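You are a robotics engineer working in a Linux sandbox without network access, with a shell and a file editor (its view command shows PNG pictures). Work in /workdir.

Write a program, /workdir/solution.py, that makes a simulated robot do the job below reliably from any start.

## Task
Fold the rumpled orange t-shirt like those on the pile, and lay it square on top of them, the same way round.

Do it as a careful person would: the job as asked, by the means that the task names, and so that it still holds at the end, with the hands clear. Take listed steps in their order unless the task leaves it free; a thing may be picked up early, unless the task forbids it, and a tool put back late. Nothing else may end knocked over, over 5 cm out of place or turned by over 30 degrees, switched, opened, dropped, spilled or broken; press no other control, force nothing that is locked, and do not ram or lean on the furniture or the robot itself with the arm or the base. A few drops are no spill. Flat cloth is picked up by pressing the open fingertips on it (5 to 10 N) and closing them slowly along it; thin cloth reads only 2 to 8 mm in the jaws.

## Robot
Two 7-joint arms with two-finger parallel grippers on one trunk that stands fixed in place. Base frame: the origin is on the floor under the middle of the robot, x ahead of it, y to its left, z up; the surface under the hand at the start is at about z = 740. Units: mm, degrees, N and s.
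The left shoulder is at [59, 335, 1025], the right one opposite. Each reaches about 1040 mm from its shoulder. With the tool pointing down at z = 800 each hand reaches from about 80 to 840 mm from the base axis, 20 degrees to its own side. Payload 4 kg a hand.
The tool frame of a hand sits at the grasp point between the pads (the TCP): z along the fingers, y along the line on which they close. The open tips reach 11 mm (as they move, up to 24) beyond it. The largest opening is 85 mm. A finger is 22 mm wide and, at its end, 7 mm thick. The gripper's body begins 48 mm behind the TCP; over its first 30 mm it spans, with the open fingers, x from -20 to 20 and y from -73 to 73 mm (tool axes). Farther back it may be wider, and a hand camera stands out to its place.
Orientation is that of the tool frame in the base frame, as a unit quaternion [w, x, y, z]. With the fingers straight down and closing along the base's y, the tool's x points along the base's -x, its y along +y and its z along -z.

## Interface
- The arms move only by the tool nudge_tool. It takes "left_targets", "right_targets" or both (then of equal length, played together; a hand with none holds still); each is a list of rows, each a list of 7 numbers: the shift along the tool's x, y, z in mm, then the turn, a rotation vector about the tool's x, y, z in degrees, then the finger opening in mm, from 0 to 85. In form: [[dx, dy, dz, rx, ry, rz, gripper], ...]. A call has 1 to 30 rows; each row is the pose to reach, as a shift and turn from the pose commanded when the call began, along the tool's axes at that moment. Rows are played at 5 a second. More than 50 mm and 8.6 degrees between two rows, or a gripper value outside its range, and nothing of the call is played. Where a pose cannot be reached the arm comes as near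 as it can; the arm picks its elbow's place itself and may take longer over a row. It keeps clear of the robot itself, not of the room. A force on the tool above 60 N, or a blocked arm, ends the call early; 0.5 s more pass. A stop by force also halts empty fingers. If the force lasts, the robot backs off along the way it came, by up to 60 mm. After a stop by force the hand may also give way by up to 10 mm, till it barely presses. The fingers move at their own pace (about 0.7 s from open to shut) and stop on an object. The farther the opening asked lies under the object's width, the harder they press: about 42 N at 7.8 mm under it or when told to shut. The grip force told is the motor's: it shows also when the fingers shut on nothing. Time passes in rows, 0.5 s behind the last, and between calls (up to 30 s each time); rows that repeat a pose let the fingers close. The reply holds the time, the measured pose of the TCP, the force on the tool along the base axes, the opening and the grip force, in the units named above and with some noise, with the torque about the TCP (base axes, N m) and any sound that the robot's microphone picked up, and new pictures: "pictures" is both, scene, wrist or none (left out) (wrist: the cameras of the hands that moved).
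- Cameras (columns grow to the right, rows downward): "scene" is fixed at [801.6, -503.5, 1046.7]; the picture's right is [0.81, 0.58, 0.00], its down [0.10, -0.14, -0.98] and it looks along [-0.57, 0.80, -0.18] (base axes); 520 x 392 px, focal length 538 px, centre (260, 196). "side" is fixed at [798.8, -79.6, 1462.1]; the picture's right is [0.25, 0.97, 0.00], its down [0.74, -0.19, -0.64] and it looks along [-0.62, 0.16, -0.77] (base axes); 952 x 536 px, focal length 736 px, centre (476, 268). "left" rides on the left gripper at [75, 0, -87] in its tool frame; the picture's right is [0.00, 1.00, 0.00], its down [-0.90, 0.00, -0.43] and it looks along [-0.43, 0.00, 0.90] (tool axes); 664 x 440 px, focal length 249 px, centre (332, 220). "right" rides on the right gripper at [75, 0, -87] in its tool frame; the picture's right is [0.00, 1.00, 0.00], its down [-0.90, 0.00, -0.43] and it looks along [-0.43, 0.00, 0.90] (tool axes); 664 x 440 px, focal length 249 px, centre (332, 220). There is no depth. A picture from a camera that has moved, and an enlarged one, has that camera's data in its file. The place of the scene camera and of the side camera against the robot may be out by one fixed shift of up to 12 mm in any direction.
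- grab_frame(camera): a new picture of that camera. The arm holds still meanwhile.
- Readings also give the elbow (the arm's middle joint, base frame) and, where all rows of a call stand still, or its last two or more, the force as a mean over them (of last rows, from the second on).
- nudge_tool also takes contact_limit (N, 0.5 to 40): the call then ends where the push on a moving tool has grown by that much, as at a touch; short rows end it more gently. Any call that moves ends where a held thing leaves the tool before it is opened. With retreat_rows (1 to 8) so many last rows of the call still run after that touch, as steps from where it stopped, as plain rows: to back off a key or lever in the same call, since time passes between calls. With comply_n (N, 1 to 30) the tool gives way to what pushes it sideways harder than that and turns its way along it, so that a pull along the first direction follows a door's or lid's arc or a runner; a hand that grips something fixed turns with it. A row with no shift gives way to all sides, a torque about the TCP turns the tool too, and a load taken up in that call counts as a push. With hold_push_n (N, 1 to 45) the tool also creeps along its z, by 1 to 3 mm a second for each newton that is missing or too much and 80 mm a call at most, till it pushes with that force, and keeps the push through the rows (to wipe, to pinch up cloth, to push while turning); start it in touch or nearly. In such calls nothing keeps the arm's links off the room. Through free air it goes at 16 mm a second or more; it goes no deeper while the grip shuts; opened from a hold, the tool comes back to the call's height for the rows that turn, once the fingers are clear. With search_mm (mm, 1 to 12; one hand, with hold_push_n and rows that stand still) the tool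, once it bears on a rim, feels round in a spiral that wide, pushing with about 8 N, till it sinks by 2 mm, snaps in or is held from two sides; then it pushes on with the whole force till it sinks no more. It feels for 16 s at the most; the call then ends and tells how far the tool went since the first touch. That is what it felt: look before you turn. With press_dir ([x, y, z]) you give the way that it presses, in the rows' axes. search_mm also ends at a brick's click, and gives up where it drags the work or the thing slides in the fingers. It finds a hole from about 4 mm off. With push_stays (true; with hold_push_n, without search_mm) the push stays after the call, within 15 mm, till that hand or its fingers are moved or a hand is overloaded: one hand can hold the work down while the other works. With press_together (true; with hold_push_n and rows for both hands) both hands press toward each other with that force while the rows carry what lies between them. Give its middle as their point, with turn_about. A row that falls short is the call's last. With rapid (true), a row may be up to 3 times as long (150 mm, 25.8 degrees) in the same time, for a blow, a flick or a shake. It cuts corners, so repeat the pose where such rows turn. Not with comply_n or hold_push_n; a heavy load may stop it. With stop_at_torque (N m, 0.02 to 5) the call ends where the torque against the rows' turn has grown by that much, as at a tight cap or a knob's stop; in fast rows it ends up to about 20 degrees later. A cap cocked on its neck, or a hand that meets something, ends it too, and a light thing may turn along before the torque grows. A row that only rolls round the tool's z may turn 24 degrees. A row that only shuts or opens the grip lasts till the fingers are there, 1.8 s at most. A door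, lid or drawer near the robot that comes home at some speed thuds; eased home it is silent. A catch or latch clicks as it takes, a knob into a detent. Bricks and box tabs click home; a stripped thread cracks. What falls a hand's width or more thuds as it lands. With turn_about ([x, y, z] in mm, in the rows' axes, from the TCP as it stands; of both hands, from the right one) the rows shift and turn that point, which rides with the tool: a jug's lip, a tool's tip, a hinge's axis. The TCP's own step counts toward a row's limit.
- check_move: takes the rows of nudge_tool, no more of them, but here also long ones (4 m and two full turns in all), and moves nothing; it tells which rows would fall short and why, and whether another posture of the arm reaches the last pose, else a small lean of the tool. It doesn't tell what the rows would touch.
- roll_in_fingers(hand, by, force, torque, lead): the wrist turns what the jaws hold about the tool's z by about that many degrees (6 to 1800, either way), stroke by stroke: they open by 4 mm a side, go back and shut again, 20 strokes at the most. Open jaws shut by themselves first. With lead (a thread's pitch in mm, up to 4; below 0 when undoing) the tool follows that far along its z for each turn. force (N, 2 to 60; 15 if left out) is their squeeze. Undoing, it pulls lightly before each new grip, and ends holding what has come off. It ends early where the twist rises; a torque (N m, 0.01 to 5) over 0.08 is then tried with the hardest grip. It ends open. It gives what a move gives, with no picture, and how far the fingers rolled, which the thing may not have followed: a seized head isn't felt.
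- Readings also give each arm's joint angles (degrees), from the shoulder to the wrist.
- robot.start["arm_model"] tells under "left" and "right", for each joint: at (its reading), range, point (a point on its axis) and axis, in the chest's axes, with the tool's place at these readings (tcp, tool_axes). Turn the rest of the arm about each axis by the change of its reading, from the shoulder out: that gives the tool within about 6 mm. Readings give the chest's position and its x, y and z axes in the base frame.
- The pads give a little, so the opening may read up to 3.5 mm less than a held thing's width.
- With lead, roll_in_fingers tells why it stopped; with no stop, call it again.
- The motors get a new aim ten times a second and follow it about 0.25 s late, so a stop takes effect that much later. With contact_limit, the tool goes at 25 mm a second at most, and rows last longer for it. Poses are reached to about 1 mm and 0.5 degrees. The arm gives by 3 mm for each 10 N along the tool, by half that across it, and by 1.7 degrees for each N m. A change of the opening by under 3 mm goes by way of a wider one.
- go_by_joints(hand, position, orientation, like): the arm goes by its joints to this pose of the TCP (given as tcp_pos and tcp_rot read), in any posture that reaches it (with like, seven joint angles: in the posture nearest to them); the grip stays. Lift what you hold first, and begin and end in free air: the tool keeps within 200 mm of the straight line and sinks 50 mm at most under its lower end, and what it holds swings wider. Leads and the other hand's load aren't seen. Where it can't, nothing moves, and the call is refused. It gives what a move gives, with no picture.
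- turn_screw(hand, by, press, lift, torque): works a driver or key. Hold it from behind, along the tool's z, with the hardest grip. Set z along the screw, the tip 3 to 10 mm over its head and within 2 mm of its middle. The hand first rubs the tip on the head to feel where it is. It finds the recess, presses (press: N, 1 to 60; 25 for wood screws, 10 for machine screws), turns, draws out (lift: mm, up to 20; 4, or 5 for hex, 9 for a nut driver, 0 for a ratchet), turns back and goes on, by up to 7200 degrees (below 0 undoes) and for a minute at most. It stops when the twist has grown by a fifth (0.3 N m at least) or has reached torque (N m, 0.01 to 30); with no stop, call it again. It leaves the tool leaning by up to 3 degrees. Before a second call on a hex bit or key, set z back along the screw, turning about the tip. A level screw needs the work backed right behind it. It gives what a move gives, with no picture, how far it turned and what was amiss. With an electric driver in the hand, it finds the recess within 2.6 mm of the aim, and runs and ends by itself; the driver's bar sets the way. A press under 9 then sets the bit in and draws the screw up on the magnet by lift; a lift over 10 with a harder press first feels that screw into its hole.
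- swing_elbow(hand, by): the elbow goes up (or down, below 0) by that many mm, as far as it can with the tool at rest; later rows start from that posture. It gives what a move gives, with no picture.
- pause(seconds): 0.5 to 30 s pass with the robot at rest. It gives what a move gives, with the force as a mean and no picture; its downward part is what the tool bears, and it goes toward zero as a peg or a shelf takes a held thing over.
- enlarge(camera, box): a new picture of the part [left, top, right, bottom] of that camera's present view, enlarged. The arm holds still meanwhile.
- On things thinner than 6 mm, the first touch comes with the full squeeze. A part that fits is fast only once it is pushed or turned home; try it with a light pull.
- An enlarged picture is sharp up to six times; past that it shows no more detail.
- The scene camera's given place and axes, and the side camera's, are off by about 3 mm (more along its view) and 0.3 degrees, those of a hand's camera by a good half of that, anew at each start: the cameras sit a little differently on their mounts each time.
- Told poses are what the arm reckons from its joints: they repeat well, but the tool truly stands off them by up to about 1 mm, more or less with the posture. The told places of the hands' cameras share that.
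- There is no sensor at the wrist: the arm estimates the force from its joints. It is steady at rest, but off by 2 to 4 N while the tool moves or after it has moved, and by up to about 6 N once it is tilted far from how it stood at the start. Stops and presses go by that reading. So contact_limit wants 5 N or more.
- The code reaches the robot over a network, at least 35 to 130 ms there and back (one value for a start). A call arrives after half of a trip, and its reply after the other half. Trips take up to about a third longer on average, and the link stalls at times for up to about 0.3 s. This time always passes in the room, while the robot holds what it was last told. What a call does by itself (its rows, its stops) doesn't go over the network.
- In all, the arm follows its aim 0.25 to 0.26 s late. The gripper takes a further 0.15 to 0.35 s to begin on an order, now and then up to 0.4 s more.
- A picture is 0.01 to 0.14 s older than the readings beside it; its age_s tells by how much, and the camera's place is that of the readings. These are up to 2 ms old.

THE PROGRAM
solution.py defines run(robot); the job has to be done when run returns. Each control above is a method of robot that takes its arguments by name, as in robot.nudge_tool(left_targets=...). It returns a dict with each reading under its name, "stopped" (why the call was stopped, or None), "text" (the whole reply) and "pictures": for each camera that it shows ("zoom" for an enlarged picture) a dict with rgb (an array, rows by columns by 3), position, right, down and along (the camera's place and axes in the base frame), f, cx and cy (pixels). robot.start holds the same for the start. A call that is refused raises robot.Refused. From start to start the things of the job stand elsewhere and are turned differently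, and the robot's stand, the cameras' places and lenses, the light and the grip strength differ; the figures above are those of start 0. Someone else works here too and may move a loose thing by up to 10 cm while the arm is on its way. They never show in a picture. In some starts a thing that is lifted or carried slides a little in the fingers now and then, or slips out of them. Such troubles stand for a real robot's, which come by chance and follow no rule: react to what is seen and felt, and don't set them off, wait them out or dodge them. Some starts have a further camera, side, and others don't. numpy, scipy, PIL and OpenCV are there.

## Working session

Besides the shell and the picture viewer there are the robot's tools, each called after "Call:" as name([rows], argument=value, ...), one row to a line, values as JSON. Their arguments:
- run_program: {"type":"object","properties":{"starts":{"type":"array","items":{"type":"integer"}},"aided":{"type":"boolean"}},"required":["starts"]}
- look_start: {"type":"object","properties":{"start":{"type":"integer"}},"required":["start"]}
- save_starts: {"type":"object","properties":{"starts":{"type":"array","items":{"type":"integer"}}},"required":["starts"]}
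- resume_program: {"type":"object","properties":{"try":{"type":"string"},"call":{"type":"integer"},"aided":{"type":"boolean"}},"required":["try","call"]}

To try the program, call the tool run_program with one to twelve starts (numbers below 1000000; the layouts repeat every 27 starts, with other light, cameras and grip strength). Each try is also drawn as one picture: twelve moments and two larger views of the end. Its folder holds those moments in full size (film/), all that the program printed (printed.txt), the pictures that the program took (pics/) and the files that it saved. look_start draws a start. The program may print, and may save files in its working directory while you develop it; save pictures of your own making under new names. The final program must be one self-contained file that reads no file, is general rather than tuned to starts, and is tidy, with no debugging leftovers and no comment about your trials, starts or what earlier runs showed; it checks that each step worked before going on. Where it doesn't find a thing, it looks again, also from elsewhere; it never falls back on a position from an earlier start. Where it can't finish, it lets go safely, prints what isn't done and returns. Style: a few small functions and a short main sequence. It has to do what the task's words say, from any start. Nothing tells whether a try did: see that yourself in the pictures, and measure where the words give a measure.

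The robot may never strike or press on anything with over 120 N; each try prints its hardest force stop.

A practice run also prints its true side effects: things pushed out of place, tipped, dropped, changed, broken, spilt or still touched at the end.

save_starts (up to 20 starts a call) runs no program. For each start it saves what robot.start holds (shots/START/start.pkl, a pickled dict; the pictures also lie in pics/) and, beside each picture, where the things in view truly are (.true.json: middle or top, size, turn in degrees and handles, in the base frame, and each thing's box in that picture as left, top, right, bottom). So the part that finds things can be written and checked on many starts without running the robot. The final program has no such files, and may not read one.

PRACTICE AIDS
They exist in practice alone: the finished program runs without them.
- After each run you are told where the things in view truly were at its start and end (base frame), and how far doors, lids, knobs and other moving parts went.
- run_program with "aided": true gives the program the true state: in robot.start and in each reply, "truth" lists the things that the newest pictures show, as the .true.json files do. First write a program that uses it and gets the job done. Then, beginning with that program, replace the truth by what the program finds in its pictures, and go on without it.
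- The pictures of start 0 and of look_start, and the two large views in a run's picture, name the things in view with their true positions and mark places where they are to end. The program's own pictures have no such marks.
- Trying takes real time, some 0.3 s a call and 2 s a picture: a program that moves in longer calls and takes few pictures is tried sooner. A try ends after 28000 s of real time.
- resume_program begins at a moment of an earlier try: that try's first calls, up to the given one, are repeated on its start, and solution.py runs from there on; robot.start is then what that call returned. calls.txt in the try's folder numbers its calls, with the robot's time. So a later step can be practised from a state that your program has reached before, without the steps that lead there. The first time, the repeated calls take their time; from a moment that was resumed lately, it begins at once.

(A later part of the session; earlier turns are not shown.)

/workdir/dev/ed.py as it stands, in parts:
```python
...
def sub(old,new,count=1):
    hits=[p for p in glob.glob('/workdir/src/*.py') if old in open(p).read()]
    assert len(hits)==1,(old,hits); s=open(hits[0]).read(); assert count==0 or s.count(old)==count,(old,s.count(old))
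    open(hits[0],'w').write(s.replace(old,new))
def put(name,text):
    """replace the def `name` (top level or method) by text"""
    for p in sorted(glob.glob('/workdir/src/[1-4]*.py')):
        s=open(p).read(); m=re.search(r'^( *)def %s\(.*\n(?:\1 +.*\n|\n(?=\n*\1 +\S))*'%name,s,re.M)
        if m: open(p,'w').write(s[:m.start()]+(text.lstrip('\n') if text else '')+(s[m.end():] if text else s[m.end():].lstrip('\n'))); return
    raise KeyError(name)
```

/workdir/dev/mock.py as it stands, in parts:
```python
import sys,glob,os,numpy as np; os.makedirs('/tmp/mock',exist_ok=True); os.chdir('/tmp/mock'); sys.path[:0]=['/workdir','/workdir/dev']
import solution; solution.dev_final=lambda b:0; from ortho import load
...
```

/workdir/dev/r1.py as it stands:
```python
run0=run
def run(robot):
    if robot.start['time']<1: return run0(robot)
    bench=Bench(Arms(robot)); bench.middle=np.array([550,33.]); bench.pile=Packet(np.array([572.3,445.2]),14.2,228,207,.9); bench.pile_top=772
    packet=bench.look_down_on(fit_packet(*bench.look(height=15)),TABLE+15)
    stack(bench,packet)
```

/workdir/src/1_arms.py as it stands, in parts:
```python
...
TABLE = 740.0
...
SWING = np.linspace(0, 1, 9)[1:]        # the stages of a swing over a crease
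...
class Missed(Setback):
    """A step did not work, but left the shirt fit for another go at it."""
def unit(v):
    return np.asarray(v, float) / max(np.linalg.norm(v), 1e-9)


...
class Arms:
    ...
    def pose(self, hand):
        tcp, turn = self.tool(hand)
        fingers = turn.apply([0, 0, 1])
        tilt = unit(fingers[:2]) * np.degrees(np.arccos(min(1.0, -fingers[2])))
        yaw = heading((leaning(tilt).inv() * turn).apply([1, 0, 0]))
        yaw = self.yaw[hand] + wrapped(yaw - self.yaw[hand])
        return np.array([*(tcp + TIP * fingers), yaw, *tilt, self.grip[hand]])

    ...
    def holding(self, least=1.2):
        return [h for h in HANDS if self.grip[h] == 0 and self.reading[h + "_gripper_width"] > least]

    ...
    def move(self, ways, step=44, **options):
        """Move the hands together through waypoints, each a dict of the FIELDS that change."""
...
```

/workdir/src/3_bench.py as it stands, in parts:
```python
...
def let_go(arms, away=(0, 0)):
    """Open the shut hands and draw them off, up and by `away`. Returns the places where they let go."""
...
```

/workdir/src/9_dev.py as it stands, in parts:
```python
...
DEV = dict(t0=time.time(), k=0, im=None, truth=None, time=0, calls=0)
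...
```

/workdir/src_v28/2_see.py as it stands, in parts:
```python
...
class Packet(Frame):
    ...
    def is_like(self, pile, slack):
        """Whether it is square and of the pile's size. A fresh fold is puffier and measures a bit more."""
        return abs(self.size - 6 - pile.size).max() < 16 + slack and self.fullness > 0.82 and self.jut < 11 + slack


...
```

```bash
cd /workdir && cat src/3_bench.py src/4_job.py src/9_dev.py; cat build.sh; cat /tmp/one.py; ls; ls dev
```

```text
# ---------------------------------------------------------------- the workplace

class Bench:
    """What is known of the table: the pile, the free place to work on, and the shirt as last seen."""

    def __init__(self, arms):
        self.arms = arms
        self.middle = np.array([540.0, 50.0])
        self.pile = self.pile_top = self.shirt = self.printed = None
        self.carried_to_pile = False
        self.misses = 0

    def viewpoint(self, hand, y):
        return np.array([self.middle[0] - 70, y + 160 * SIDE[hand], TABLE + 490, 0, 14, 0, 85])

    def aside(self, hand):
        """The waypoint at which an idle hand is out of the other's way."""
        y = SIDE[hand] * max(380, 540 + SIDE[hand] * self.middle[1])
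        return dict(xy=(450, y), z=TABLE + 440, yaw=0, tilt=(0, 0))

    def pictures(self, y):
        """Raise both hands over the line y and take a picture with each."""
        poses = {h: self.viewpoint(h, y) for h in HANDS}
        self.arms.rise_to({h: {field: poses[h][part] for field, part in FIELDS.items()} for h in HANDS})
        for hand in filter(self.arms.is_wound_up, HANDS):
            self.arms.unwind(hand, poses[hand])
        return [self.arms.picture(hand) for hand in HANDS]

    def survey(self):
        """Find the pile and choose where to spread the shirt."""
        for hand in HANDS:
            self.arms.unwind(hand, self.viewpoint(hand, 50 + 60 * SIDE[hand]))
        for y in (120, 300, -200):
            pictures = self.pictures(y)
            cloth, printed = cloth_and_print(pictures, TABLE + 25)
            folded = [p for p in find_packets(cloth, printed) if p.fullness > 0.85 and p.size.min() > 150]
            note("survey", find_packets(cloth, printed))  #dev
            if folded:
                break
        else:
            raise Setback("no pile of folded shirts was found")
        self.pile = max(folded, key=lambda packet: packet.fullness)
        self.pile_top = top_of(self.pile, pictures)
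        pictures = self.pictures(0)
        views = [top_view(picture, TABLE) for picture in pictures]
        cloth = morph(cloth_and_print(pictures, TABLE)[0], cv2.MORPH_OPEN, 20)
        edge = near_edge(views, cloth)
        right, left = free_lane(views, edge, cloth, self.pile)
        spare = max(0.0, (left - right) / 2 - 330)
        self.middle = np.array([max(edge + 20, 280) + BODY_LENGTH / 2,
                                np.clip(0, (left + right) / 2 - spare, (left + right) / 2 + spare)])
        note("bench", edge, right, left, self.middle, self.pile, self.pile_top)  #dev

    def look(self, height=6):
        """Find the loose shirt and its print, and follow the pile if that has been moved."""
        for y in (self.middle[1], self.pile.origin[1] - 100, self.middle[1] - 150):
            pictures = self.pictures(y)
            for packet in find_packets(*cloth_and_print(pictures, TABLE + 25)):
                same_size = distance(packet.size, self.pile.size) < 20
                if same_size and packet.fullness > 0.85 and distance(packet.origin, self.pile.origin) < 130:
                    self.pile.origin, self.pile.angle = packet.origin, packet.angle
            cloth, printed = cloth_and_print(pictures, TABLE + height)
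            lumps, _ = ndimage.label(morph(cloth & ~self.pile.covers(GRID, 15), cv2.MORPH_OPEN, 6))
            self.shirt = lumps == 1 + np.argmax(np.bincount(lumps.ravel(), minlength=2)[1:])
            self.printed = printed & self.shirt
            if area(self.shirt) > 20000:
                dev_look(self, pictures, self.shirt, self.printed, height)  #dev
                return
        raise Setback("the shirt was not found")

    def look_down_on(self, place, z):
        """Measure the folded shirt near a place from straight above, with its rim at height z."""
        hand = nearer_hand(place)
        above = dict(xy=place - (80, 0), z=TABLE + 400, yaw=0, tilt=(10, 0), grip=85)
        self.arms.rise_to({h: above if h == hand else self.aside(h) for h in HANDS})
        picture = self.arms.picture(hand)
        found = [p for p in find_packets(*cloth_and_print([picture], z)) if distance(p.origin, place) < 130]
        dev_down(picture, self.pile, place, found, z)  #dev
        if not found:
            raise Setback("a folded shirt is no longer where it was")
        return found[0]


# ---------------------------------------------------------------- handling cloth

def pinch(bench, places, yaws, bite=36, follow=(0, 0)):
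    """Press the open fingertips on the cloth and shut them; a hand without a place stands aside.

    After each miss the fingers take a wider bite.
    """
    arms, opening = bench.arms, bite + 10 * min(bench.misses, 3)
    above, touching = {h: bench.aside(h) for h in HANDS}, {}
    for hand, place in places.items():
        floor = bench.pile_top + 10 if bench.pile.covers(place, 30) else TABLE
        tilt = within_reach(hand, np.array([*place, floor, 0, 0, 0, 0]), along=direction(yaws[hand]))[4:6]
        above[hand], touching[hand] = (dict(xy=place - np.radians(tilt) * up, z=floor + up + np.linalg.norm(tilt) / 6,
                                            yaw=yaws[hand], tilt=tilt, grip=opening) for up in (100, 8))
    arms.move({h: [above[h]] for h in HANDS}, step=70, rapid=True)
    arms.move({h: [touching[h]] for h in places})
    arms.move({h: [{}] * 3 + [dict(xy=arms.place(h) + np.multiply(follow, (opening - g) / 2), grip=g) for g in (18, 0)]
               for h in places}, hold_push_n=7)
    bench.misses = bench.misses + 1 if len(arms.holding()) < len(places) else 0
    if bench.misses:
        raise Missed("the fingers shut on nothing")


def let_go(arms, away=(0, 0)):
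    """Open the shut hands and draw them off, up and by `away`. Returns the places where they let go."""
    places = {h: arms.place(h) for h in HANDS if arms.grip[h] == 0}
    if places:
        arms.move({h: [dict(grip=32)] for h in places})
        arms.move({h: [dict(xy=places[h] + away, z=arms.pose(h)[2] + up) for up in (35, 78)] for h in places})
    return list(places.values())


def abreast(frame, width, stations):
    """Waypoints for the hands side by side, through (ahead, height) stations of a frame."""
    return {h: [dict(xy=frame.at(ahead, SIDE[h] * width / 2), z=TABLE + up, yaw=frame.angle, tilt=(0, 0))
                for ahead, up in stations] for h in HANDS}


def stretch(arms, most):
    """Draw the hands apart till the cloth between them is taut; returns how far apart they are."""
    left, right = (arms.place(h) for h in HANDS)
    arms.move({h: [dict(xy=(left + right + SIDE[h] * most * unit(left - right)) / 2)] for h in HANDS},
              step=10, contact_limit=5)
    if len(arms.holding()) < 2:
        raise Setback("the shirt slipped from a hand")
    return distance(*(arms.place(h) for h in HANDS))


def lift_and_lay(bench, left, right, angle, travel):
    """Hang the shirt from two places, stretch it and trail it onto the table.

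    The hands turn till they are abreast at `angle`, and lay it going ahead (travel 1) or back (-1).
    Returns the places where they let go.
    """
    arms = bench.arms
    start, width = wrapped(heading(left - right) - 90), distance(left, right)
    dev_mark(left, right)  #dev
    pinch(bench, dict(left=left, right=right), dict(left=start, right=start))
    ways = {h: [] for h in HANDS}
    for share, up in ((0, 80), (0.3, 200), (0.55, 300), (0.8, 400), (1, 490)):
        frame = Frame((left + right) / 2 * (1 - share) + bench.middle * share, start + (angle - start) * share)
        for hand, way in abreast(frame, min(width - 25, 450), [(0, up)]).items():
            ways[hand] += way
    arms.move(ways)
    width = stretch(arms, 560) - 6
    note("width", width)  #dev
    stations = [(-285, 470), (-220, 390), (100, 70), (210, 60 if angle else 25)]
    arms.move(abreast(frame, min(width, 500), [(travel * ahead, up) for ahead, up in stations]))
    return let_go(arms)


def trail(bench, hand, side):
    """Hang the shirt from one hand and trail it aslant over the table, toward the left (1) or right (-1)."""
    line = Frame(bench.middle, 90 - 47 * SIDE[nearer_hand(bench.middle)])
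    bench.arms.move({hand: [dict(z=max(TABLE + 200, bench.arms.pose(hand)[2]))] + [
        dict(xy=line.at(side * ahead), z=TABLE + up, yaw=0, tilt=(0, 0))
        for ahead, up in ((0, 610), (-260, 615), (-255, 570), (170, 125), (265, 30))]})
    return let_go(bench.arms)


def put_down(bench):
    """After a setback: lay whatever is still held on the free table, let go and lift the hands.

    Returns the places where they let go.
    """
    arms, places = bench.arms, []
    for carry in (True, True, False):
        hands = [h for h in arms.holding() if carry and arms.pose(h)[2] > TABLE + 35]
        try:
            if len(hands) == 2:
                width = distance(*(arms.place(h) for h in HANDS)) - 10
                arms.move(abreast(Frame(bench.middle, 0), width, [(0, 300), (-100, 30)]))
            elif hands:
                idle, = set(HANDS) - set(hands)
                arms.move({idle: [dict(grip=32, z=max(arms.pose(idle)[2], TABLE + 200)), bench.aside(idle)]})
                places = trail(bench, hands[0], SIDE[hands[0]])
            places += let_go(arms)
            arms.rise_to({h: {} for h in HANDS})
            break
        except Setback as setback:
            print("While putting the shirt down:", setback)
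    return places


# ---------------------------------------------------------------- the steps of the job

def hang_by_a_tip(bench, held):
    """Hang the shirt from the corner that sticks out farthest, and lay it out long."""
    hand, middle, corners = nearer_hand(bench.middle), GRID[bench.shirt].mean(0), find_corners(bench.shirt)
    sticking_out = np.min([distance(corners, place) for place in held or [middle]], axis=0)
    place = corners[np.argmax(sticking_out * (distance(corners, SHOULDER[hand][:2]) < 880))]
    dev_mark(place)  #dev
    pinch(bench, {hand: place}, {hand: heading(place - middle) % 180 - 90})
    return trail(bench, hand, np.sign(place[1] - middle[1]))


def lay_by_corners(bench, held):
    """Lay the shirt by the corner that hung lowest and the held one that is farthest from it.

    From a sleeve, the hem's other side hangs lowest; from these two, the other sleeve.
    """
    corners = find_corners(bench.shirt)
    down = unit(GRID[bench.shirt].mean(0) - held[0]) if len(held) == 1 else [1, 0]
    lowest = farthest(corners, down)
    partner = max(held, key=lambda place: distance(place, lowest))
    right, left = sorted([lowest, corners[np.argmin(distance(corners, partner))]], key=lambda place: place[1])
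    if distance(left, right) < 200:
        return hang_by_a_tip(bench, held)
    return lift_and_lay(bench, left, right, angle=0, travel=-1)


def lay_by_sleeves(bench, hem):
    """Lay an open shirt by its sleeves, so that its hem falls straight."""
    rim = outline(bench.shirt)
    rim = rim[abs(hem.local(rim)[:, 0] - hem.local(rim)[:, 0].max() + 90) < 20]
    sleeves = [inside(bench.shirt, farthest(rim, side * hem.axes[1]), 16) for side in (1, -1)]
    right, left = sorted(sleeves, key=lambda place: place[1])
    return lift_and_lay(bench, left, right, angle=0, travel=-1)


def lay_by_hem(bench, hem, face_up):
    """Lay the shirt face down, collar first, by its hem; a half turn is made in two goes."""
    rim = outline(bench.shirt)
    rim = rim[hem.local(rim)[:, 0] < 100]
    corners = [inside(bench.shirt, farthest(rim, direction(hem.angle + turn)), 19) for turn in (-135, 135)]
    left, right = corners[::-1] if face_up else corners
    if abs(wrapped(heading(left - right) - 90)) < 108:
        return lift_and_lay(bench, left, right, angle=0, travel=1)
    return lift_and_lay(bench, right, left, angle=-90 * np.sign(bench.middle[1] or 1), travel=1)


def spread_out(bench):
    """Lift and lay the shirt till it lies flat, face down, its collar toward the robot."""
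    held, done = [], []
    for _ in range(LAYS):
        bench.look()
        fit, hem = find_hem(bench.shirt)
        is_open = fit > 0.87 and area(bench.shirt) > 0.86 * BODY_WIDTH * BODY_LENGTH
        face_up = area(bench.printed) > 500 if is_open else abs(hem.angle) < 90
        in_place = is_open and not face_up and abs(hem.angle) > 165
        note("hem", fit, hem, "area", area(bench.shirt), "print", area(bench.printed), is_open, face_up)  #dev
        if in_place and fit > 0.965 and (frame := flat_frame(bench.shirt, hem)):
            return frame
        try:
            if in_place and done[-1:] == ["hem"]:
                step, held = "sleeves", lay_by_sleeves(bench, hem)
            elif is_open or (fit > 0.87 and done[-1:] != ["hem"]):
                step, held = "hem", lay_by_hem(bench, hem, face_up)
            elif "tip" in done[-2:] and done[-1] != "hem":
                step, held = "corners", lay_by_corners(bench, held)
            else:
                step, held = "tip", hang_by_a_tip(bench, held)
            done.append(step)
        except Setback as setback:
            print("While spreading the shirt:", setback)
            was_lifted = any(bench.arms.pose(h)[2] > TABLE + 35 for h in bench.arms.holding())
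            held = put_down(bench)
            held, done = (held, ["tip"]) if was_lifted and len(held) == 1 else ([], [])
    raise Setback("the shirt would not lie flat")


def fold_over(arms, shifts, heights, lean):
    """Swing each holding hand through the heights to a place that is its shift away, and let go."""
    ways, toward = {}, unit(sum(shifts.values()))
    for hand, shift in shifts.items():
        start = arms.pose(hand)
        ways[hand] = [dict(xy=start[:2] + shift * (1 - np.cos(np.pi * t)) / 2, z=TABLE + up,
                           tilt=start[4:6] - toward * lean * t) for t, up in zip(SWING, heights)]
    arms.move(ways, step=30)
    let_go(arms, away=28 * toward)


def fold_flap(bench, frame, side, part):
    """Fold the left (1) or right (-1) side onto the back by its "hem" or its "sleeve", if that sticks out."""
    arms, half, outward = bench.arms, bench.pile.size[1] / 2 - 4, frame.turned(90 * side)
    inward = -direction(outward.angle + side * (5 if part == "hem" else -5))

    def handle():
        rim = frame.local(outline(bench.shirt)) * (1, side)
        if part == "sleeve":
            return farthest(rim[rim[:, 0] < BODY_LENGTH / 2], (-0.25, 1))
        return farthest(rim[abs(rim[:, 0] - farthest(rim, (1, 1))[0] + DEV['hem']) < 4], (0, 1))
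    ahead, edge = handle()
    if edge > half + 20:
        place = frame.at(ahead, side * (edge - 11))
        hand = nearer_hand(place)
        dev_mark(place)  #dev
        pinch(bench, {hand: place}, {hand: frame.angle}, follow=inward)
        flap = max(outward.local(arms.place(hand))[0] - half, 20)
        fold_over(arms, {hand: 2 * flap * inward}, 6 + 16 * SWING + 0.85 * flap * np.sin(np.pi * SWING), lean=30)
        if part == "sleeve":            # its tip may have flopped back, so sweep it inward
            arms.move({hand: [dict(xy=frame.at(125, side * (half + out)), z=TABLE + up, tilt=(0, 0),
                                   yaw=frame.angle + 90 * SIDE[hand])
                              for out, up in ((30, 90), (30, 25), (-12, 17), (-90, 17), (-100, 90))]}, step=25)
        bench.look()
        note("edges", side, half, extents(bench.shirt, outward, -side * np.arange(50, 460, 50)).round(), dev_tips(frame))  #dev
    if handle()[1] > half + 20:
        raise Missed("a side did not stay folded")


def fold_in_half(bench, frame):
    """Take the shoulders by their creases and roll them over onto the hem, low, so the sleeves stay in."""
    points, places = frame.local(GRID[bench.shirt]), {}
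    neck, hem = points[:, 0].min(), extents(bench.shirt, frame, (-70, 70)).mean()
    edges = {h: extents(bench.shirt, frame.turned(90 * SIDE[h]), -SIDE[h] * (neck + np.arange(48, 440, 10)))
             for h in HANDS}
    if max(map(np.ptp, edges.values())) > 32 or abs(hem - neck - BODY_LENGTH) > 25:
        raise Setback("the sides are not folded straight")
    for hand in HANDS:
        lane = SIDE[hand] * (edges[hand][0] - 12)
        places[hand] = frame.at(points[abs(points[:, 1] - lane) < 4, 0].min() + 17, lane)
    dev_mark(*places.values())  #dev
    pinch(bench, places, {h: frame.angle + 90 * SIDE[h] for h in HANDS}, bite=42)
    middle = (edges["left"] - edges["right"]) / 2
    shifts = {h: np.array([neck + hem - 20 - 2 * frame.local(bench.arms.place(h))[0],
                           middle[-1] - middle[0] + 5 * SIDE[h]]) @ frame.axes for h in HANDS}
    fold_over(bench.arms, shifts, (35, 55, 62, 72, 90, 92, DEV['end'], 28), lean=15)
    bench.look(height=15)
    note("halved", dev_tips(frame))  #dev
    smooth(bench, fit_packet(bench.shirt, bench.printed), TABLE)


def by_the_sides(packet, stations):
    """Waypoints at both sides of a packet, from (ahead, half spacing, z, lean, grip).

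    The fingers close from above and below. They point inward, and as much ahead as the reach asks.
    """
    ways = {}
    for hand, side in SIDE.items():
        corner = np.append(packet.at(90, 70 * side), TABLE + 20) - SHOULDER[hand]
        yaws = packet.angle + side * np.arange(15, 50, 2)
        yaw = next((yaw for yaw in yaws if strain(1.02 * corner, 44 * direction(yaw - 90 * side)) < 1), yaws[-5])
        ways[hand] = [dict(xy=packet.at(ahead, half * side), z=z, yaw=yaw, tilt=lean * direction(yaw - 90 * side),
                           grip=grip) for ahead, half, z, lean, grip in stations]
    return ways


def lay_on_pile(bench, slack):
    """Slide a finger under each side of the packet by its open end, hang it and trail it onto the pile."""
    arms, top = bench.arms, bench.pile_top
    pile = bench.pile = bench.look_down_on(bench.pile.origin, top - 5)
    packet = bench.look_down_on(GRID[bench.shirt].mean(0), TABLE + 12)
    note("print", area(bench.printed), packet.local(GRID[bench.printed].mean(0)))  #dev
    if not packet.is_like(pile, slack) or area(bench.printed) < 500 or dev_reject(0):
        raise Setback("the folded shirt is not like those on the pile")
    hold, half = packet.size / 2 - (32, 8)
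    arms.move(by_the_sides(packet, [(hold, half + 50, TABLE + 250, 30, 60), (hold, half, TABLE + 110, 44, 60),
                                    (hold, half, TABLE + 27, 44, 60)]))
    arms.move(by_the_sides(packet, [(hold, half - inward, TABLE + 18, 44, 60) for inward in (0, 0, 42)]), step=8)
    arms.move(by_the_sides(packet, [(hold - 4, half - 32, TABLE + 16, 44, grip) for grip in (30, 0)]))
    if len(arms.holding(least=4)) < 2:
        draw_out(arms, packet, hold, half - 28, TABLE)
        raise Missed("the folded shirt was not caught")
    half -= 28
    arms.move(by_the_sides(packet, [(hold + ahead, half, z, 48, 0) for ahead, z in (
        (-10, TABLE + 70), (-70, TABLE + 180), (-150, top + 240))]), step=30)
    bench.carried_to_pile = True
    arms.move(by_the_sides(pile, [(hold - 215, half, top + up, 48, 0) for up in (240, 215)]), step=30)
    arms.move(by_the_sides(pile, [(hold + ahead, half, top + up, 48, 0)
                                  for ahead, up in ((-170, 160), (-60, 60), (-2, 28))]), step=20)
    draw_out(arms, pile, hold, half, top)


def draw_out(arms, packet, hold, half, floor):
    """Let go of a packet's sides and slide the lower fingers out from under it."""
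    arms.move({h: [dict(grip=30)] for h in HANDS})
    arms.move(by_the_sides(packet, [(hold - 20, half + 55, floor + 40, 48, 30),
                                    (hold - 40, half + 70, floor + 130, 44, 30)]), step=20)


def smooth(bench, packet, floor):
    """Feel how high a folded shirt is, stroke its collar out flat and pat it down."""
    arms, hand, (end, edge) = bench.arms, nearer_hand(packet.origin), packet.size / 2
    spots = [(ahead - end, side * (edge - 55)) for side in (1, -1) for ahead in (30, 80, 130, 180)]
    above = dict(xy=packet.at(*spots[0]), z=floor + 130, yaw=packet.angle, tilt=(0, 0), grip=60)
    arms.rise_to({h: above if h == hand else bench.aside(h) for h in HANDS})
    arms.move({hand: [dict(z=floor + 40)]})
    arms.move({hand: [dict(z=max(floor - 15, TABLE))]}, step=4, contact_limit=5)
    level = arms.pose(hand)[2] + 5
    note("level", level)  #dev
    stroke = [(end + ahead, 0, up) for ahead, up in ((-90, 55), (-80, 12), (-5, 12), (10, 55))]
    pats = [(*spot, up) for spot in spots[1:] for up in (48, 0, 0, 48)]
    arms.move({hand: [dict(xy=packet.at(ahead, left), z=level + up)
                      for ahead, left, up in [(*spots[0], 48)] + stroke + pats]}, step=49)


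def check_pile(bench):
    stacked = bench.look_down_on(bench.pile.origin, bench.pile_top + 15)
    overhang = abs(bench.pile.local(stacked.origin)) + (stacked.size - bench.pile.size) / 2
    note("result", overhang, stacked.size - bench.pile.size, stacked.fullness, stacked.angle - bench.pile.angle)  #dev
    dev_final(bench)  #dev
    askew = abs(wrapped(stacked.angle - bench.pile.angle))
    if overhang.max() > 20 or askew > 7 or not stacked.is_like(bench.pile, slack=2) or dev_reject(1):
        raise Setback("the shirt does not lie square on the pile")


def take_off_pile(bench):
    """Put the shirt back on the table, if it was left on the pile."""
    try:
        bench.look()
    except Setback:
        hand = nearer_hand(bench.pile.origin)
        pinch(bench, {hand: bench.pile.at(40)}, {hand: 0})
        trail(bench, hand, SIDE[hand])
    bench.carried_to_pile = False


def fold_and_stack(bench, slack):
    if bench.carried_to_pile:
        take_off_pile(bench)
    frame = spread_out(bench)
    for side in (-1, 1, -1, 1):
        for part in ("hem", "sleeve"):
            insist(fold_flap, bench, frame, side, part)
    insist(fold_in_half, bench, frame)
    insist(lay_on_pile, bench, slack)
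    smooth(bench, bench.pile, bench.pile_top)
    check_pile(bench)


def insist(step, bench, *arguments, **named):
    """Do a step; where it misses, look again and have another go."""
    for _ in range(3):
        try:
            return step(bench, *arguments, **named)
        except Missed as miss:
            print("Trying again:", miss)
            let_go(bench.arms)
            bench.look()
    raise Setback("the same step missed three times")


def run(robot):
    bench = Bench(Arms(robot))
    for attempt in range(ATTEMPTS):
        try:
            if bench.shirt is None:
                bench.survey()
            return fold_and_stack(bench, slack=3 * attempt)
        except Setback as setback:
            print("Setback:", setback)
            put_down(bench)
    print("Not done: the shirt does not lie neatly folded on the pile.")


import time, pickle, builtins, re
DEV = dict(t0=time.time(), k=0, im=None, truth=None, time=0, calls=0)
np.set_printoptions(precision=1, suppress=True, linewidth=200, legacy='1.25')
def note(*a):
    s = re.sub(r'(\d{2,}\.\d|\d\.\d{3})\d+', r'\1', ' '.join(map(str, a))).replace('array', '')
    with open('log.txt', 'a') as f: builtins.print(f"[{DEV['time']:.0f}|{time.time()-DEV['t0']:.0f}|{DEV['calls']}]", s, file=f)
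def print(*a): note('PRINT', *a); builtins.print(*[str(x)[:100] for x in a])
def dev_call(arms, tool, args):
    l = arms.reading; DEV['time'] = l['time']; DEV['calls'] += 1
    extra = [x for x in l['text'].split('\n') if not x.startswith(('left_', 'right_', 'time', 'chest', 'left joints', 'right joints'))]
    note(' .', tool[:5], [k for k in args if k in ('hold_push_n', 'contact_limit', 'rapid')] or '', extra or '', *[
        f"\n      {h[0]}: {arms.pose(h).round().astype(int)} F{l[h+'_wrist_force']} w{l[h+'_gripper_width']} g{l[h+'_gripper_force']} q{[round(q) for q in l[h+'_joint angles']]}" for h in HANDS])
def dev_picture(self, hand):
    r = self.robot.grab_frame(camera=hand); DEV['calls'] += 1
    for t in r.get('truth') or []:
        if t['name'] == 'orange t-shirt': DEV['truth'] = t
        elif 'folded' in t['name'] and t['centre'][2] > 765: DEV['pile'] = t
    return r['pictures'][hand]
Arms.picture = dev_picture
def dev_px(p): return int((DEV['y1'] - p[1]) / 2), int((DEV['x1'] - p[0]) / 2)
def dev_look(bench, pictures, shirt, printed, height):
    DEV['k'] += 1; DEV['x1'], DEV['y1'] = bench.middle + [340, 380]
    G = np.stack(np.mgrid[0:660:2, 0:760:2], -1); G = np.array([DEV['x1'], DEV['y1']]) - G
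    a, b = (colours_at(p, G, TABLE + height) for p in pictures)
    im = np.ascontiguousarray(np.nan_to_num(np.where(np.isnan(a), b, a)).clip(0, 255).astype('u1')[..., ::-1])
    im = cv2.convertScaleAbs(im, alpha=140 / max(1, np.median(im[..., 1])))
    T = DEV['truth']
    if T:
        for c, col in zip(T['own_corners'] + [T['neck']], [(255, 0, 0), (255, 200, 0), (0, 160, 0), (0, 255, 0), (255, 0, 255)]): cv2.circle(im, dev_px(c), 4, col, -1)
    cv2.putText(im, f"{DEV['k']} t{DEV['time']:.0f} c{DEV['calls']}", (4, 322), 0, .7, (0, 0, 0), 2)
    DEV['im'] = im; cv2.imwrite(f"o{DEV['k']:02d}.png", im)
    pickle.dump(dict(shirt=np.packbits(shirt), printed=np.packbits(printed), truth=T, middle=bench.middle, calls=DEV['calls']), open(f"o{DEV['k']:02d}.pkl", 'wb'))
    note('LOOK', DEV['k'], T and {k: T[k] for k in ('lies_open', 'top_z')})
def dev_mark(*pts):
    for p, col in zip(pts, [(0, 255, 255), (0, 0, 255)]): cv2.drawMarker(DEV['im'], dev_px(p), col, cv2.MARKER_CROSS, 16, 2)
    cv2.imwrite(f"o{DEV['k']:02d}.png", DEV['im'])
def dev_down(picture, packet, place, found, z):
    DEV['k'] += 1; o = place + [165, 190]
    im = np.ascontiguousarray(np.nan_to_num(colours_at(picture, o - np.stack(np.mgrid[0:330, 0:380], -1), z)).clip(0, 255).astype('u1')[..., ::-1])
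    im = cv2.convertScaleAbs(im, alpha=140 / max(1, np.percentile(im[..., 1], 75)))
    for p, col in [(packet, (255, 0, 0))] + [(f, (0, 255, 0)) for f in found]:
        cv2.polylines(im, [np.int32([(o - p.at(a * p.size[0] / 2, b * p.size[1] / 2))[::-1] for a, b in ((1, 1), (1, -1), (-1, -1), (-1, 1))])], True, col, 1)
    cv2.putText(im, f"{DEV['k']} t{DEV['time']:.0f} c{DEV['calls']}", (4, 322), 0, .7, (0, 0, 0), 2)
    cv2.imwrite(f"o{DEV['k']:02d}.png", im); note('DOWN', DEV['k'], found, DEV['truth'] and {k: v for k, v in DEV['truth'].items() if k not in ('name', 'box')})

def dev_final(bench):
    r = bench.arms.robot; p = r.start['pictures'].get('scene') or r.grab_frame(camera='scene')['pictures']['scene']
    c = np.append(bench.pile.origin, 785) - p['position']; d = c @ p['along']
    u, v, s = p['cx'] + p['f'] * c @ p['right'] / d, p['cy'] + p['f'] * c @ p['down'] / d, p['f'] * 180 / d
    H, W = p['rgb'].shape[:2]; box = [int(max(0, u - s)), int(max(0, v - s * .6)), int(min(W, u + s)), int(min(H, v + s * .6))]
    if DEV['truth']: pickle.dump((DEV['truth'], DEV.get('pile')), open('final.pkl', 'wb'))
    if d > 100 and box[2] - box[0] > 30 and box[3] - box[1] > 20:
        cv2.imwrite('side.png', r.enlarge(camera='scene', box=box)['pictures']['zoom']['rgb'][..., ::-1])
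def variant(robot):
    k = int(abs(robot.start['left_tcp_pos'][0]) * 10 + abs(robot.start['right_tcp_pos'][1]) * 10)
    a, b = k % 2, k // 2 % 2
    DEV['reject'] = [a] if FORCE else []
    DEV['hem'], DEV['end'] = (42, 28)[a], (56, 70)[b]
    note('VARIANT', a, b)
FORCE = False
def dev_tips(frame):
    T = DEV['truth']
    return T and frame.local(np.array(T['own_corners'] + [T['neck']])[:, :2]).round().astype(int).tolist()
def dev_reject(k):
    if k in DEV['reject']: DEV['reject'] = []; note('FORCED'); return True
def guarded(f):
    def g(robot):
        variant(robot)
        try: f(robot)
        except Exception as e:
            import traceback; note('CRASH', traceback.format_exc()); builtins.print('CRASH', repr(e)[:80])
    return g
run = guarded(run)
cd /workdir; cat src/[1-4]_*.py src/9_dev.py $1 > solution.py; python3 -c "import ast;ast.parse(open('solution.py').read())" && wc -l solution.py
ATTEMPTS=1
build.sh
dev
pics
runs
shots
solution.py
src
src_v17
src_v28
start0
v
_benches.py
e1.py
e2.py
e3.py
e4.py
e5.py
e6.py
e7.py
e8.py
e9.py
ed.py
exp.sh
folds.py
l8.sh
last.sh
lib0.py
lib1.py
lib2.py
mkres.py
mock.py
ortho.py
pw.py
r1.py
strip.py
sum.py
t1.py
t2.py
t3.py
t4.py
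tile.py
tips.py
v.sh
x0.py
x1.py
x2.py
```

```bash
cd /workdir && cat dev/folds.py dev/ed.py dev/tips.py dev/sum.py; ls runs | tail -14; python3 dev/tips.py 044
```

```text
# rows of the folding stage (from the last flat look on)
import sys,glob,re,cv2,numpy as np
sc=float(sys.argv[1]); per=int(sys.argv[2]); pick=[int(k) for k in sys.argv[3].split(',')]; rows=[]
for pat in sys.argv[4:]:
  for R in sorted(glob.glob('/workdir/runs/'+pat),key=lambda r:int(r.split('start')[1])):
    L=open(R+'/log.txt').read(); i=L.find('edges')
    if i<0: continue
    k=int(re.findall(r'LOOK (\d+)',L[:L.rfind('flat?',0,i)])[-1]); ims=[]
    for j in pick:
        im=cv2.imread(f'{R}/o{k+j:02d}.png') if glob.glob(f'{R}/o{k+j:02d}.png') else np.zeros((330,380,3),'u1')
        ims.append(cv2.resize(im[15:315,45:335],None,fx=sc,fy=sc,interpolation=cv2.INTER_AREA))
    cv2.putText(ims[0],R.split('start')[1]+' v'+re.search('VARIANT (.*)',L)[1],(2,14),0,.5,(0,255,255),2); rows.append(np.hstack(ims))
while len(rows)%per: rows.append(rows[0]*0)
cv2.imwrite('/workdir/v/a.png',np.vstack([np.hstack(rows[i:i+per]) for i in range(0,len(rows),per)]))
import re,glob
def sub(old,new,count=1):
    hits=[p for p in glob.glob('/workdir/src/*.py') if old in open(p).read()]
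    assert len(hits)==1,(old,hits); s=open(hits[0]).read(); assert count==0 or s.count(old)==count,(old,s.count(old))
    open(hits[0],'w').write(s.replace(old,new))
def put(name,text):
    """replace the def `name` (top level or method) by text"""
    for p in sorted(glob.glob('/workdir/src/[1-4]*.py')):
        s=open(p).read(); m=re.search(r'^( *)def %s\(.*\n(?:\1 +.*\n|\n(?=\n*\1 +\S))*'%name,s,re.M)
        if m: open(p,'w').write(s[:m.start()]+(text.lstrip('\n') if text else '')+(s[m.end():] if text else s[m.end():].lstrip('\n'))); return
    raise KeyError(name)
import sys,glob,re,pickle,numpy as np
for pat in sys.argv[1:]:
 for R in sorted(glob.glob(f'/workdir/runs/{pat}_*'),key=lambda r:int(r.split('start')[1])):
  L=open(R+'/log.txt').read()
  for part in L.split('flat?')[1:]:
    if 'edges' not in part or 'level' not in part: continue
    m=re.search(r'Frame\(origin=\(\[(.*?)\]\), angle=(.*?)\)',part); o=np.array(eval('['+m[1]+']')); a=np.radians(float(m[2])); A=np.array([[np.cos(a),np.sin(a)],[-np.sin(a),np.cos(a)]])
    ks=[int(k) for k in re.findall(r'LOOK (\d+)',part[:part.find('level')])]
    T=[pickle.load(open(f'{R}/o{k:02d}.pkl','rb'))['truth'] for k in (ks[0]-1,ks[-2],ks[-1])]
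    d=re.findall(r"DOWN.*?(\{'centre.*\})",part)
    if len(d)>1: T.append(eval(d[1]))
    s=R.split('/')[-1].replace('_start',' ').ljust(7)
    for sign in (-1,1):
        i=max((2,3),key=lambda i:sign*(A@(np.array(T[0]['own_corners'][i][:2])-o))[1])
        P=[(A@(np.array(t['own_corners'][i][:2])-o))*(1,sign) for t in T]
        s+=' | (%3d,%3d) (%3d,%3d,z%2d) '%(*P[0],*P[1],T[1]['own_corners'][i][2]-740)+' '.join('%3d'%p[1] for p in P[2:])
    e=[np.array(x.split(),float) for x in re.findall(r'edges \S+ \S+ \[(.*?)\]',part)]
    pk=re.findall(r'DOWN \d+ \[Packet.*?size=\((.*?)\), fullness=([\d.]+), jut=([\d.]+)',part)
    print(s,'| w',(e[1]+e[-1])[[1,3,4,6]].astype(int),pk[1][0].replace(' ','') if len(pk)>1 else '')
import sys,glob,re
for R in sorted(glob.glob('/workdir/runs/'+sys.argv[1]+'_*'),key=lambda r:int(r.split('start')[1])):
    L=open(R+'/log.txt').read(); v=re.search(r'VARIANT (.*)',L); D=re.findall(r'DOWN \d+ \[Packet.*?size=\((.*?)\), fullness=([\d.]+)',L)
    print(R.split('start')[1].rjust(4),'v',v and v[1],'lays',len(re.findall(r'\] hem ',L))-1,'pk',*[f"{d[0]} {d[1][:4]}" for d in D[1::3]],'|',*re.findall(r'result (.*)',L),'| z',*re.findall(r"top_z': (\d+)",L)[-2:],'F',max(abs(float(x)) for f in re.findall(r' F\[(.*?)\]',L) for x in f.split(',')))
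042_start33
043_start33
044_start29
044_start31
044_start32
044_start34
044_start35
044_start36
044_start38
044_start40
044_start41
044_start43
044_start44
044_start45
044 29  | (166,177) (139,-36,z 8) -48 -53 | (135,211) (159,-40,z12) -25 -11 | w [184 188 192 192] [235.1,206.2]
044 31  | (138,246) (171,-22,z 7) -22 -24 | (133,188) (159, -4,z37)  12  14 | w [190 194 197 203] [235.6,242.5]
044 32  | (143,175) (155, 24,z11)  16  16 | (129,182) (145, -7,z44)  13  12 | w [189 192 198 200] [230.5,214.9]
044 34  | (143,225) (162, -2,z16) -10 -14 | (156,174) (171,  3,z39)   7   6 | w [194 200 204 202] [231.3,224.2]
044 35  | (133,190) (112, 27,z 9)  22  16 | (161,178) (170, 11,z25)  23  25 | w [184 192 198 200] [230.8,211.3]
044 38  | (139,157) (134, 34,z27)  21  21 | (139,169) (148, 25,z39)  38  39 | w [188 186 190 184] [235.2,220.6]
044 40  | (171,183) (169,  1,z 5)   3  -3 | (154,181) (143, 20,z25)  11  26 | w [179 182 190 201] [236.5,214.]
044 41  | (125,188) (138, 38,z11)  45  41 | (158,169) (154, 22,z12)  35  43 | w [186 188 192 190] [230.,224.2]
044 43  | (145,180) (149, 18,z17)  13  14 | (149,203) (173, -3,z37)  18  15 | w [183 191 197 197] [231.1,217.4]
044 45  | (135,184) (130, 32,z12)  22  22 | (145,155) (135, 36,z16)  67  68 | w [200 202 200 198] [238.,204.3]
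```

```bash
cd /workdir && python3 dev/folds.py 0.85 1 0,1,2,3,4,5,6 '044_start31' 044_start34 044_start36 044_start41 044_start45
```

```text
(no output)
```

View /workdir/v/a.png

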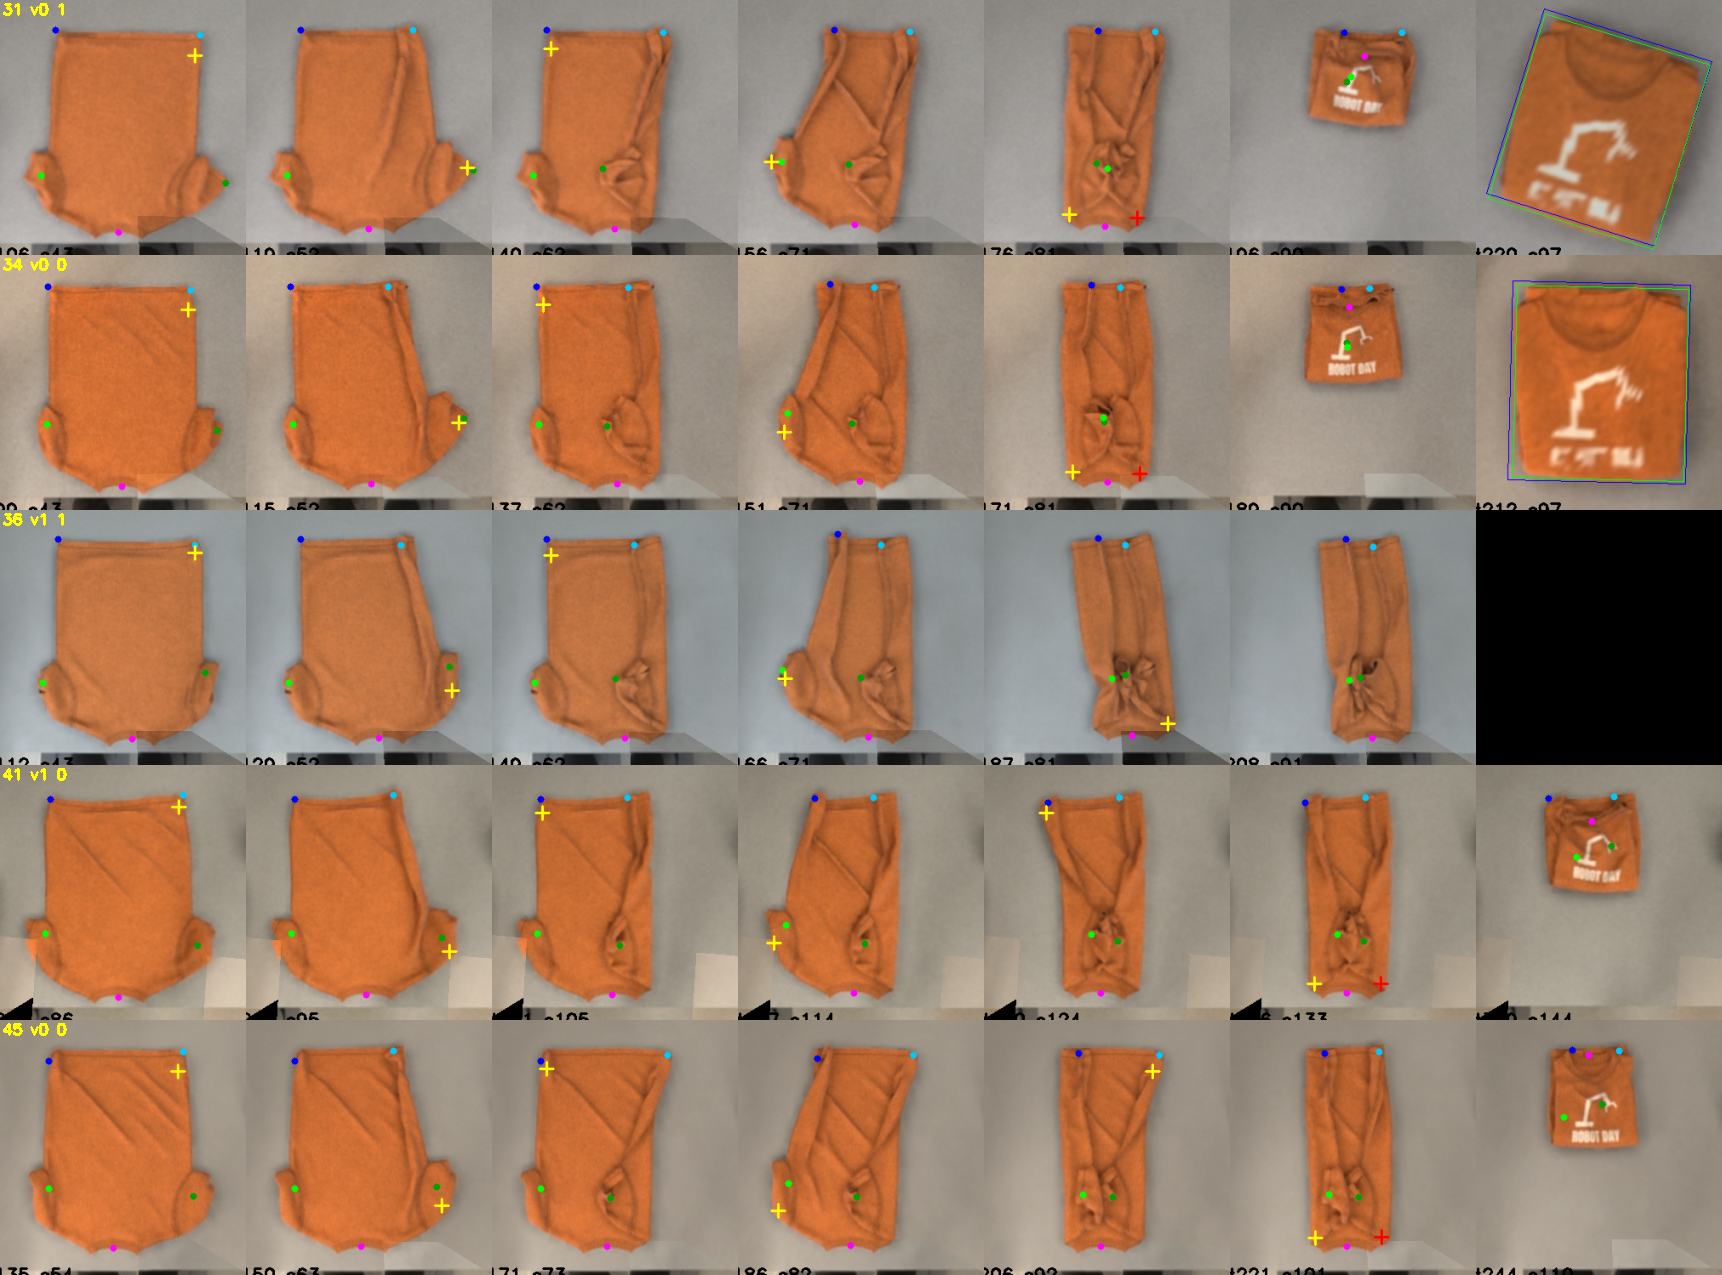

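```bash
cd /workdir && grep -n "fold_flap\|fold_side" -A3 src_v17/4_job.py | head -70; grep -n "def fold_side" -A28 dev/lib*.py dev/e*.py dev/t*.py dev/r1.py | head -120; ls runs | sed 's/_start.*//' | uniq -c | awk '{printf "%s:%s ", $2,$1}'
```

```text
92:def fold_sides(bench, frame, shirt):
93-    """Fold each side onto the back, first at the hem and then at the sleeve."""
94-    half = 99
95-    for side in (-1, 1):
--
172:        shirt = fold_sides(bench, frame, shirt)
173-        packet = fold_in_half(bench, frame, shirt)
174-        stack(bench, packet)
175-    except Setback as setback:
003:1 004:4 005:1 006:1 007:1 008:1 009:1 010:1 011:1 012:1 013:1 014:8 015:1 016:12 017:10 018:1 019:1 020:1 021:1 022:1 023:1 024:1 025:1 026:12 027:1 028:10 029:12 030:1 031:1 032:1 033:1 034:1 035:1 036:1 037:1 038:1 039:1 040:1 041:1 042:1 043:1 044:12 
```

```bash
cd /workdir && cp -r src src_v44 && cat > /tmp/e.py <<'EOF'
import sys; sys.path.insert(0,'/workdir/dev')
from ed import *
put('fold_over','''
def fold_over(arms, shifts, heights, lean):
    """Swing each holding hand through the heights to a place that is its shift away, and let go."""
    starts, toward = {h: arms.pose(h) for h in shifts}, unit(sum(shifts.values()))
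    try:
        arms.move({h: [dict(xy=start[:2] + shifts[h] * (1 - np.cos(np.pi * t)) / 2, z=TABLE + up,
                            tilt=start[4:6] - toward * lean * t) for t, up in zip(SWING, heights)]
                   for h, start in starts.items()}, step=30)
    except Setback as setback:
        arms.move({h: [dict(xy=start[:2], z=TABLE + 25, tilt=start[4:6]) if h in arms.holding()
                       else dict(z=TABLE + 110)] for h, start in starts.items()}, step=30)
        raise Missed(setback)
    let_go(arms, away=28 * toward)
''')
sub('''for part in ("hem", "sleeve"):''','''for part in ("sleeve", "hem"):''')
sub('''DEV['hem'], DEV['end'] = (42, 28)[a], (56, 70)[b]''','''DEV['hem'], DEV['end'] = (42, 28)[a], 58''')
sub('''((30, 90), (30, 25), (-12, 17), (-90, 17), (-100, 90))''','''((30, 90), (30, 28), (-15, 19), (-75, 19), (-90, 90))''')
sub('''abs(self.size - 6 - pile.size).max() < 16 + slack''','''abs(self.size - 7 - pile.size).max() < 17 + slack''')
EOF
python3 /tmp/e.py && sh build.sh /tmp/one.py && python3 dev/mock.py 026_start1 2>&1 | tail -3; grep -h "DOWN" runs/044_start34/log.txt | cut -c1-700
```

```text
916 solution.py
Trying again: a side did not stay folded
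Trying again: a side did not stay folded
026_start1 returned
[212|933|97] DOWN 10 [Packet(origin=([462.4, 475. ]), angle=-1.388, size=([225.4, 201.8]), fullness=0.922, jut=2.093)] {'centre': [668.0, 5.0, 751.0], 'corners': [[564.0, 113.0, 749.0], [575.0, -115.0, 749.0], [799.0, -87.0, 742.0], [786.0, 104.0, 751.0]], 'top_z': 774.0, 'own_corners': [[783.0, 31.0, 760.0], [784.0, -38.0, 754.0], [655.0, 20.0, 756.0], [641.0, 12.0, 749.0]], 'lies_open': 0.29, 'neck': [782.0, 17.0, 757.0]}
[216|936|99] DOWN 11 [Packet(origin=([675.5,   1.2]), angle=2.462, size=([231.3, 224.2]), fullness=0.900, jut=3.332)] {'centre': [668.0, 5.0, 751.0], 'corners': [[564.0, 113.0, 749.0], [575.0, -115.0, 749.0], [799.0, -87.0, 742.0], [786.0, 104.0, 751.0]], 'top_z': 774.0, 'own_corners': [[783.0, 31.0, 760.0], [784.0, -38.0, 754.0], [655.0, 20.0, 756.0], [641.0, 12.0, 749.0]], 'lies_open': 0.29, 'neck': [782.0, 17.0, 757.0]}
```

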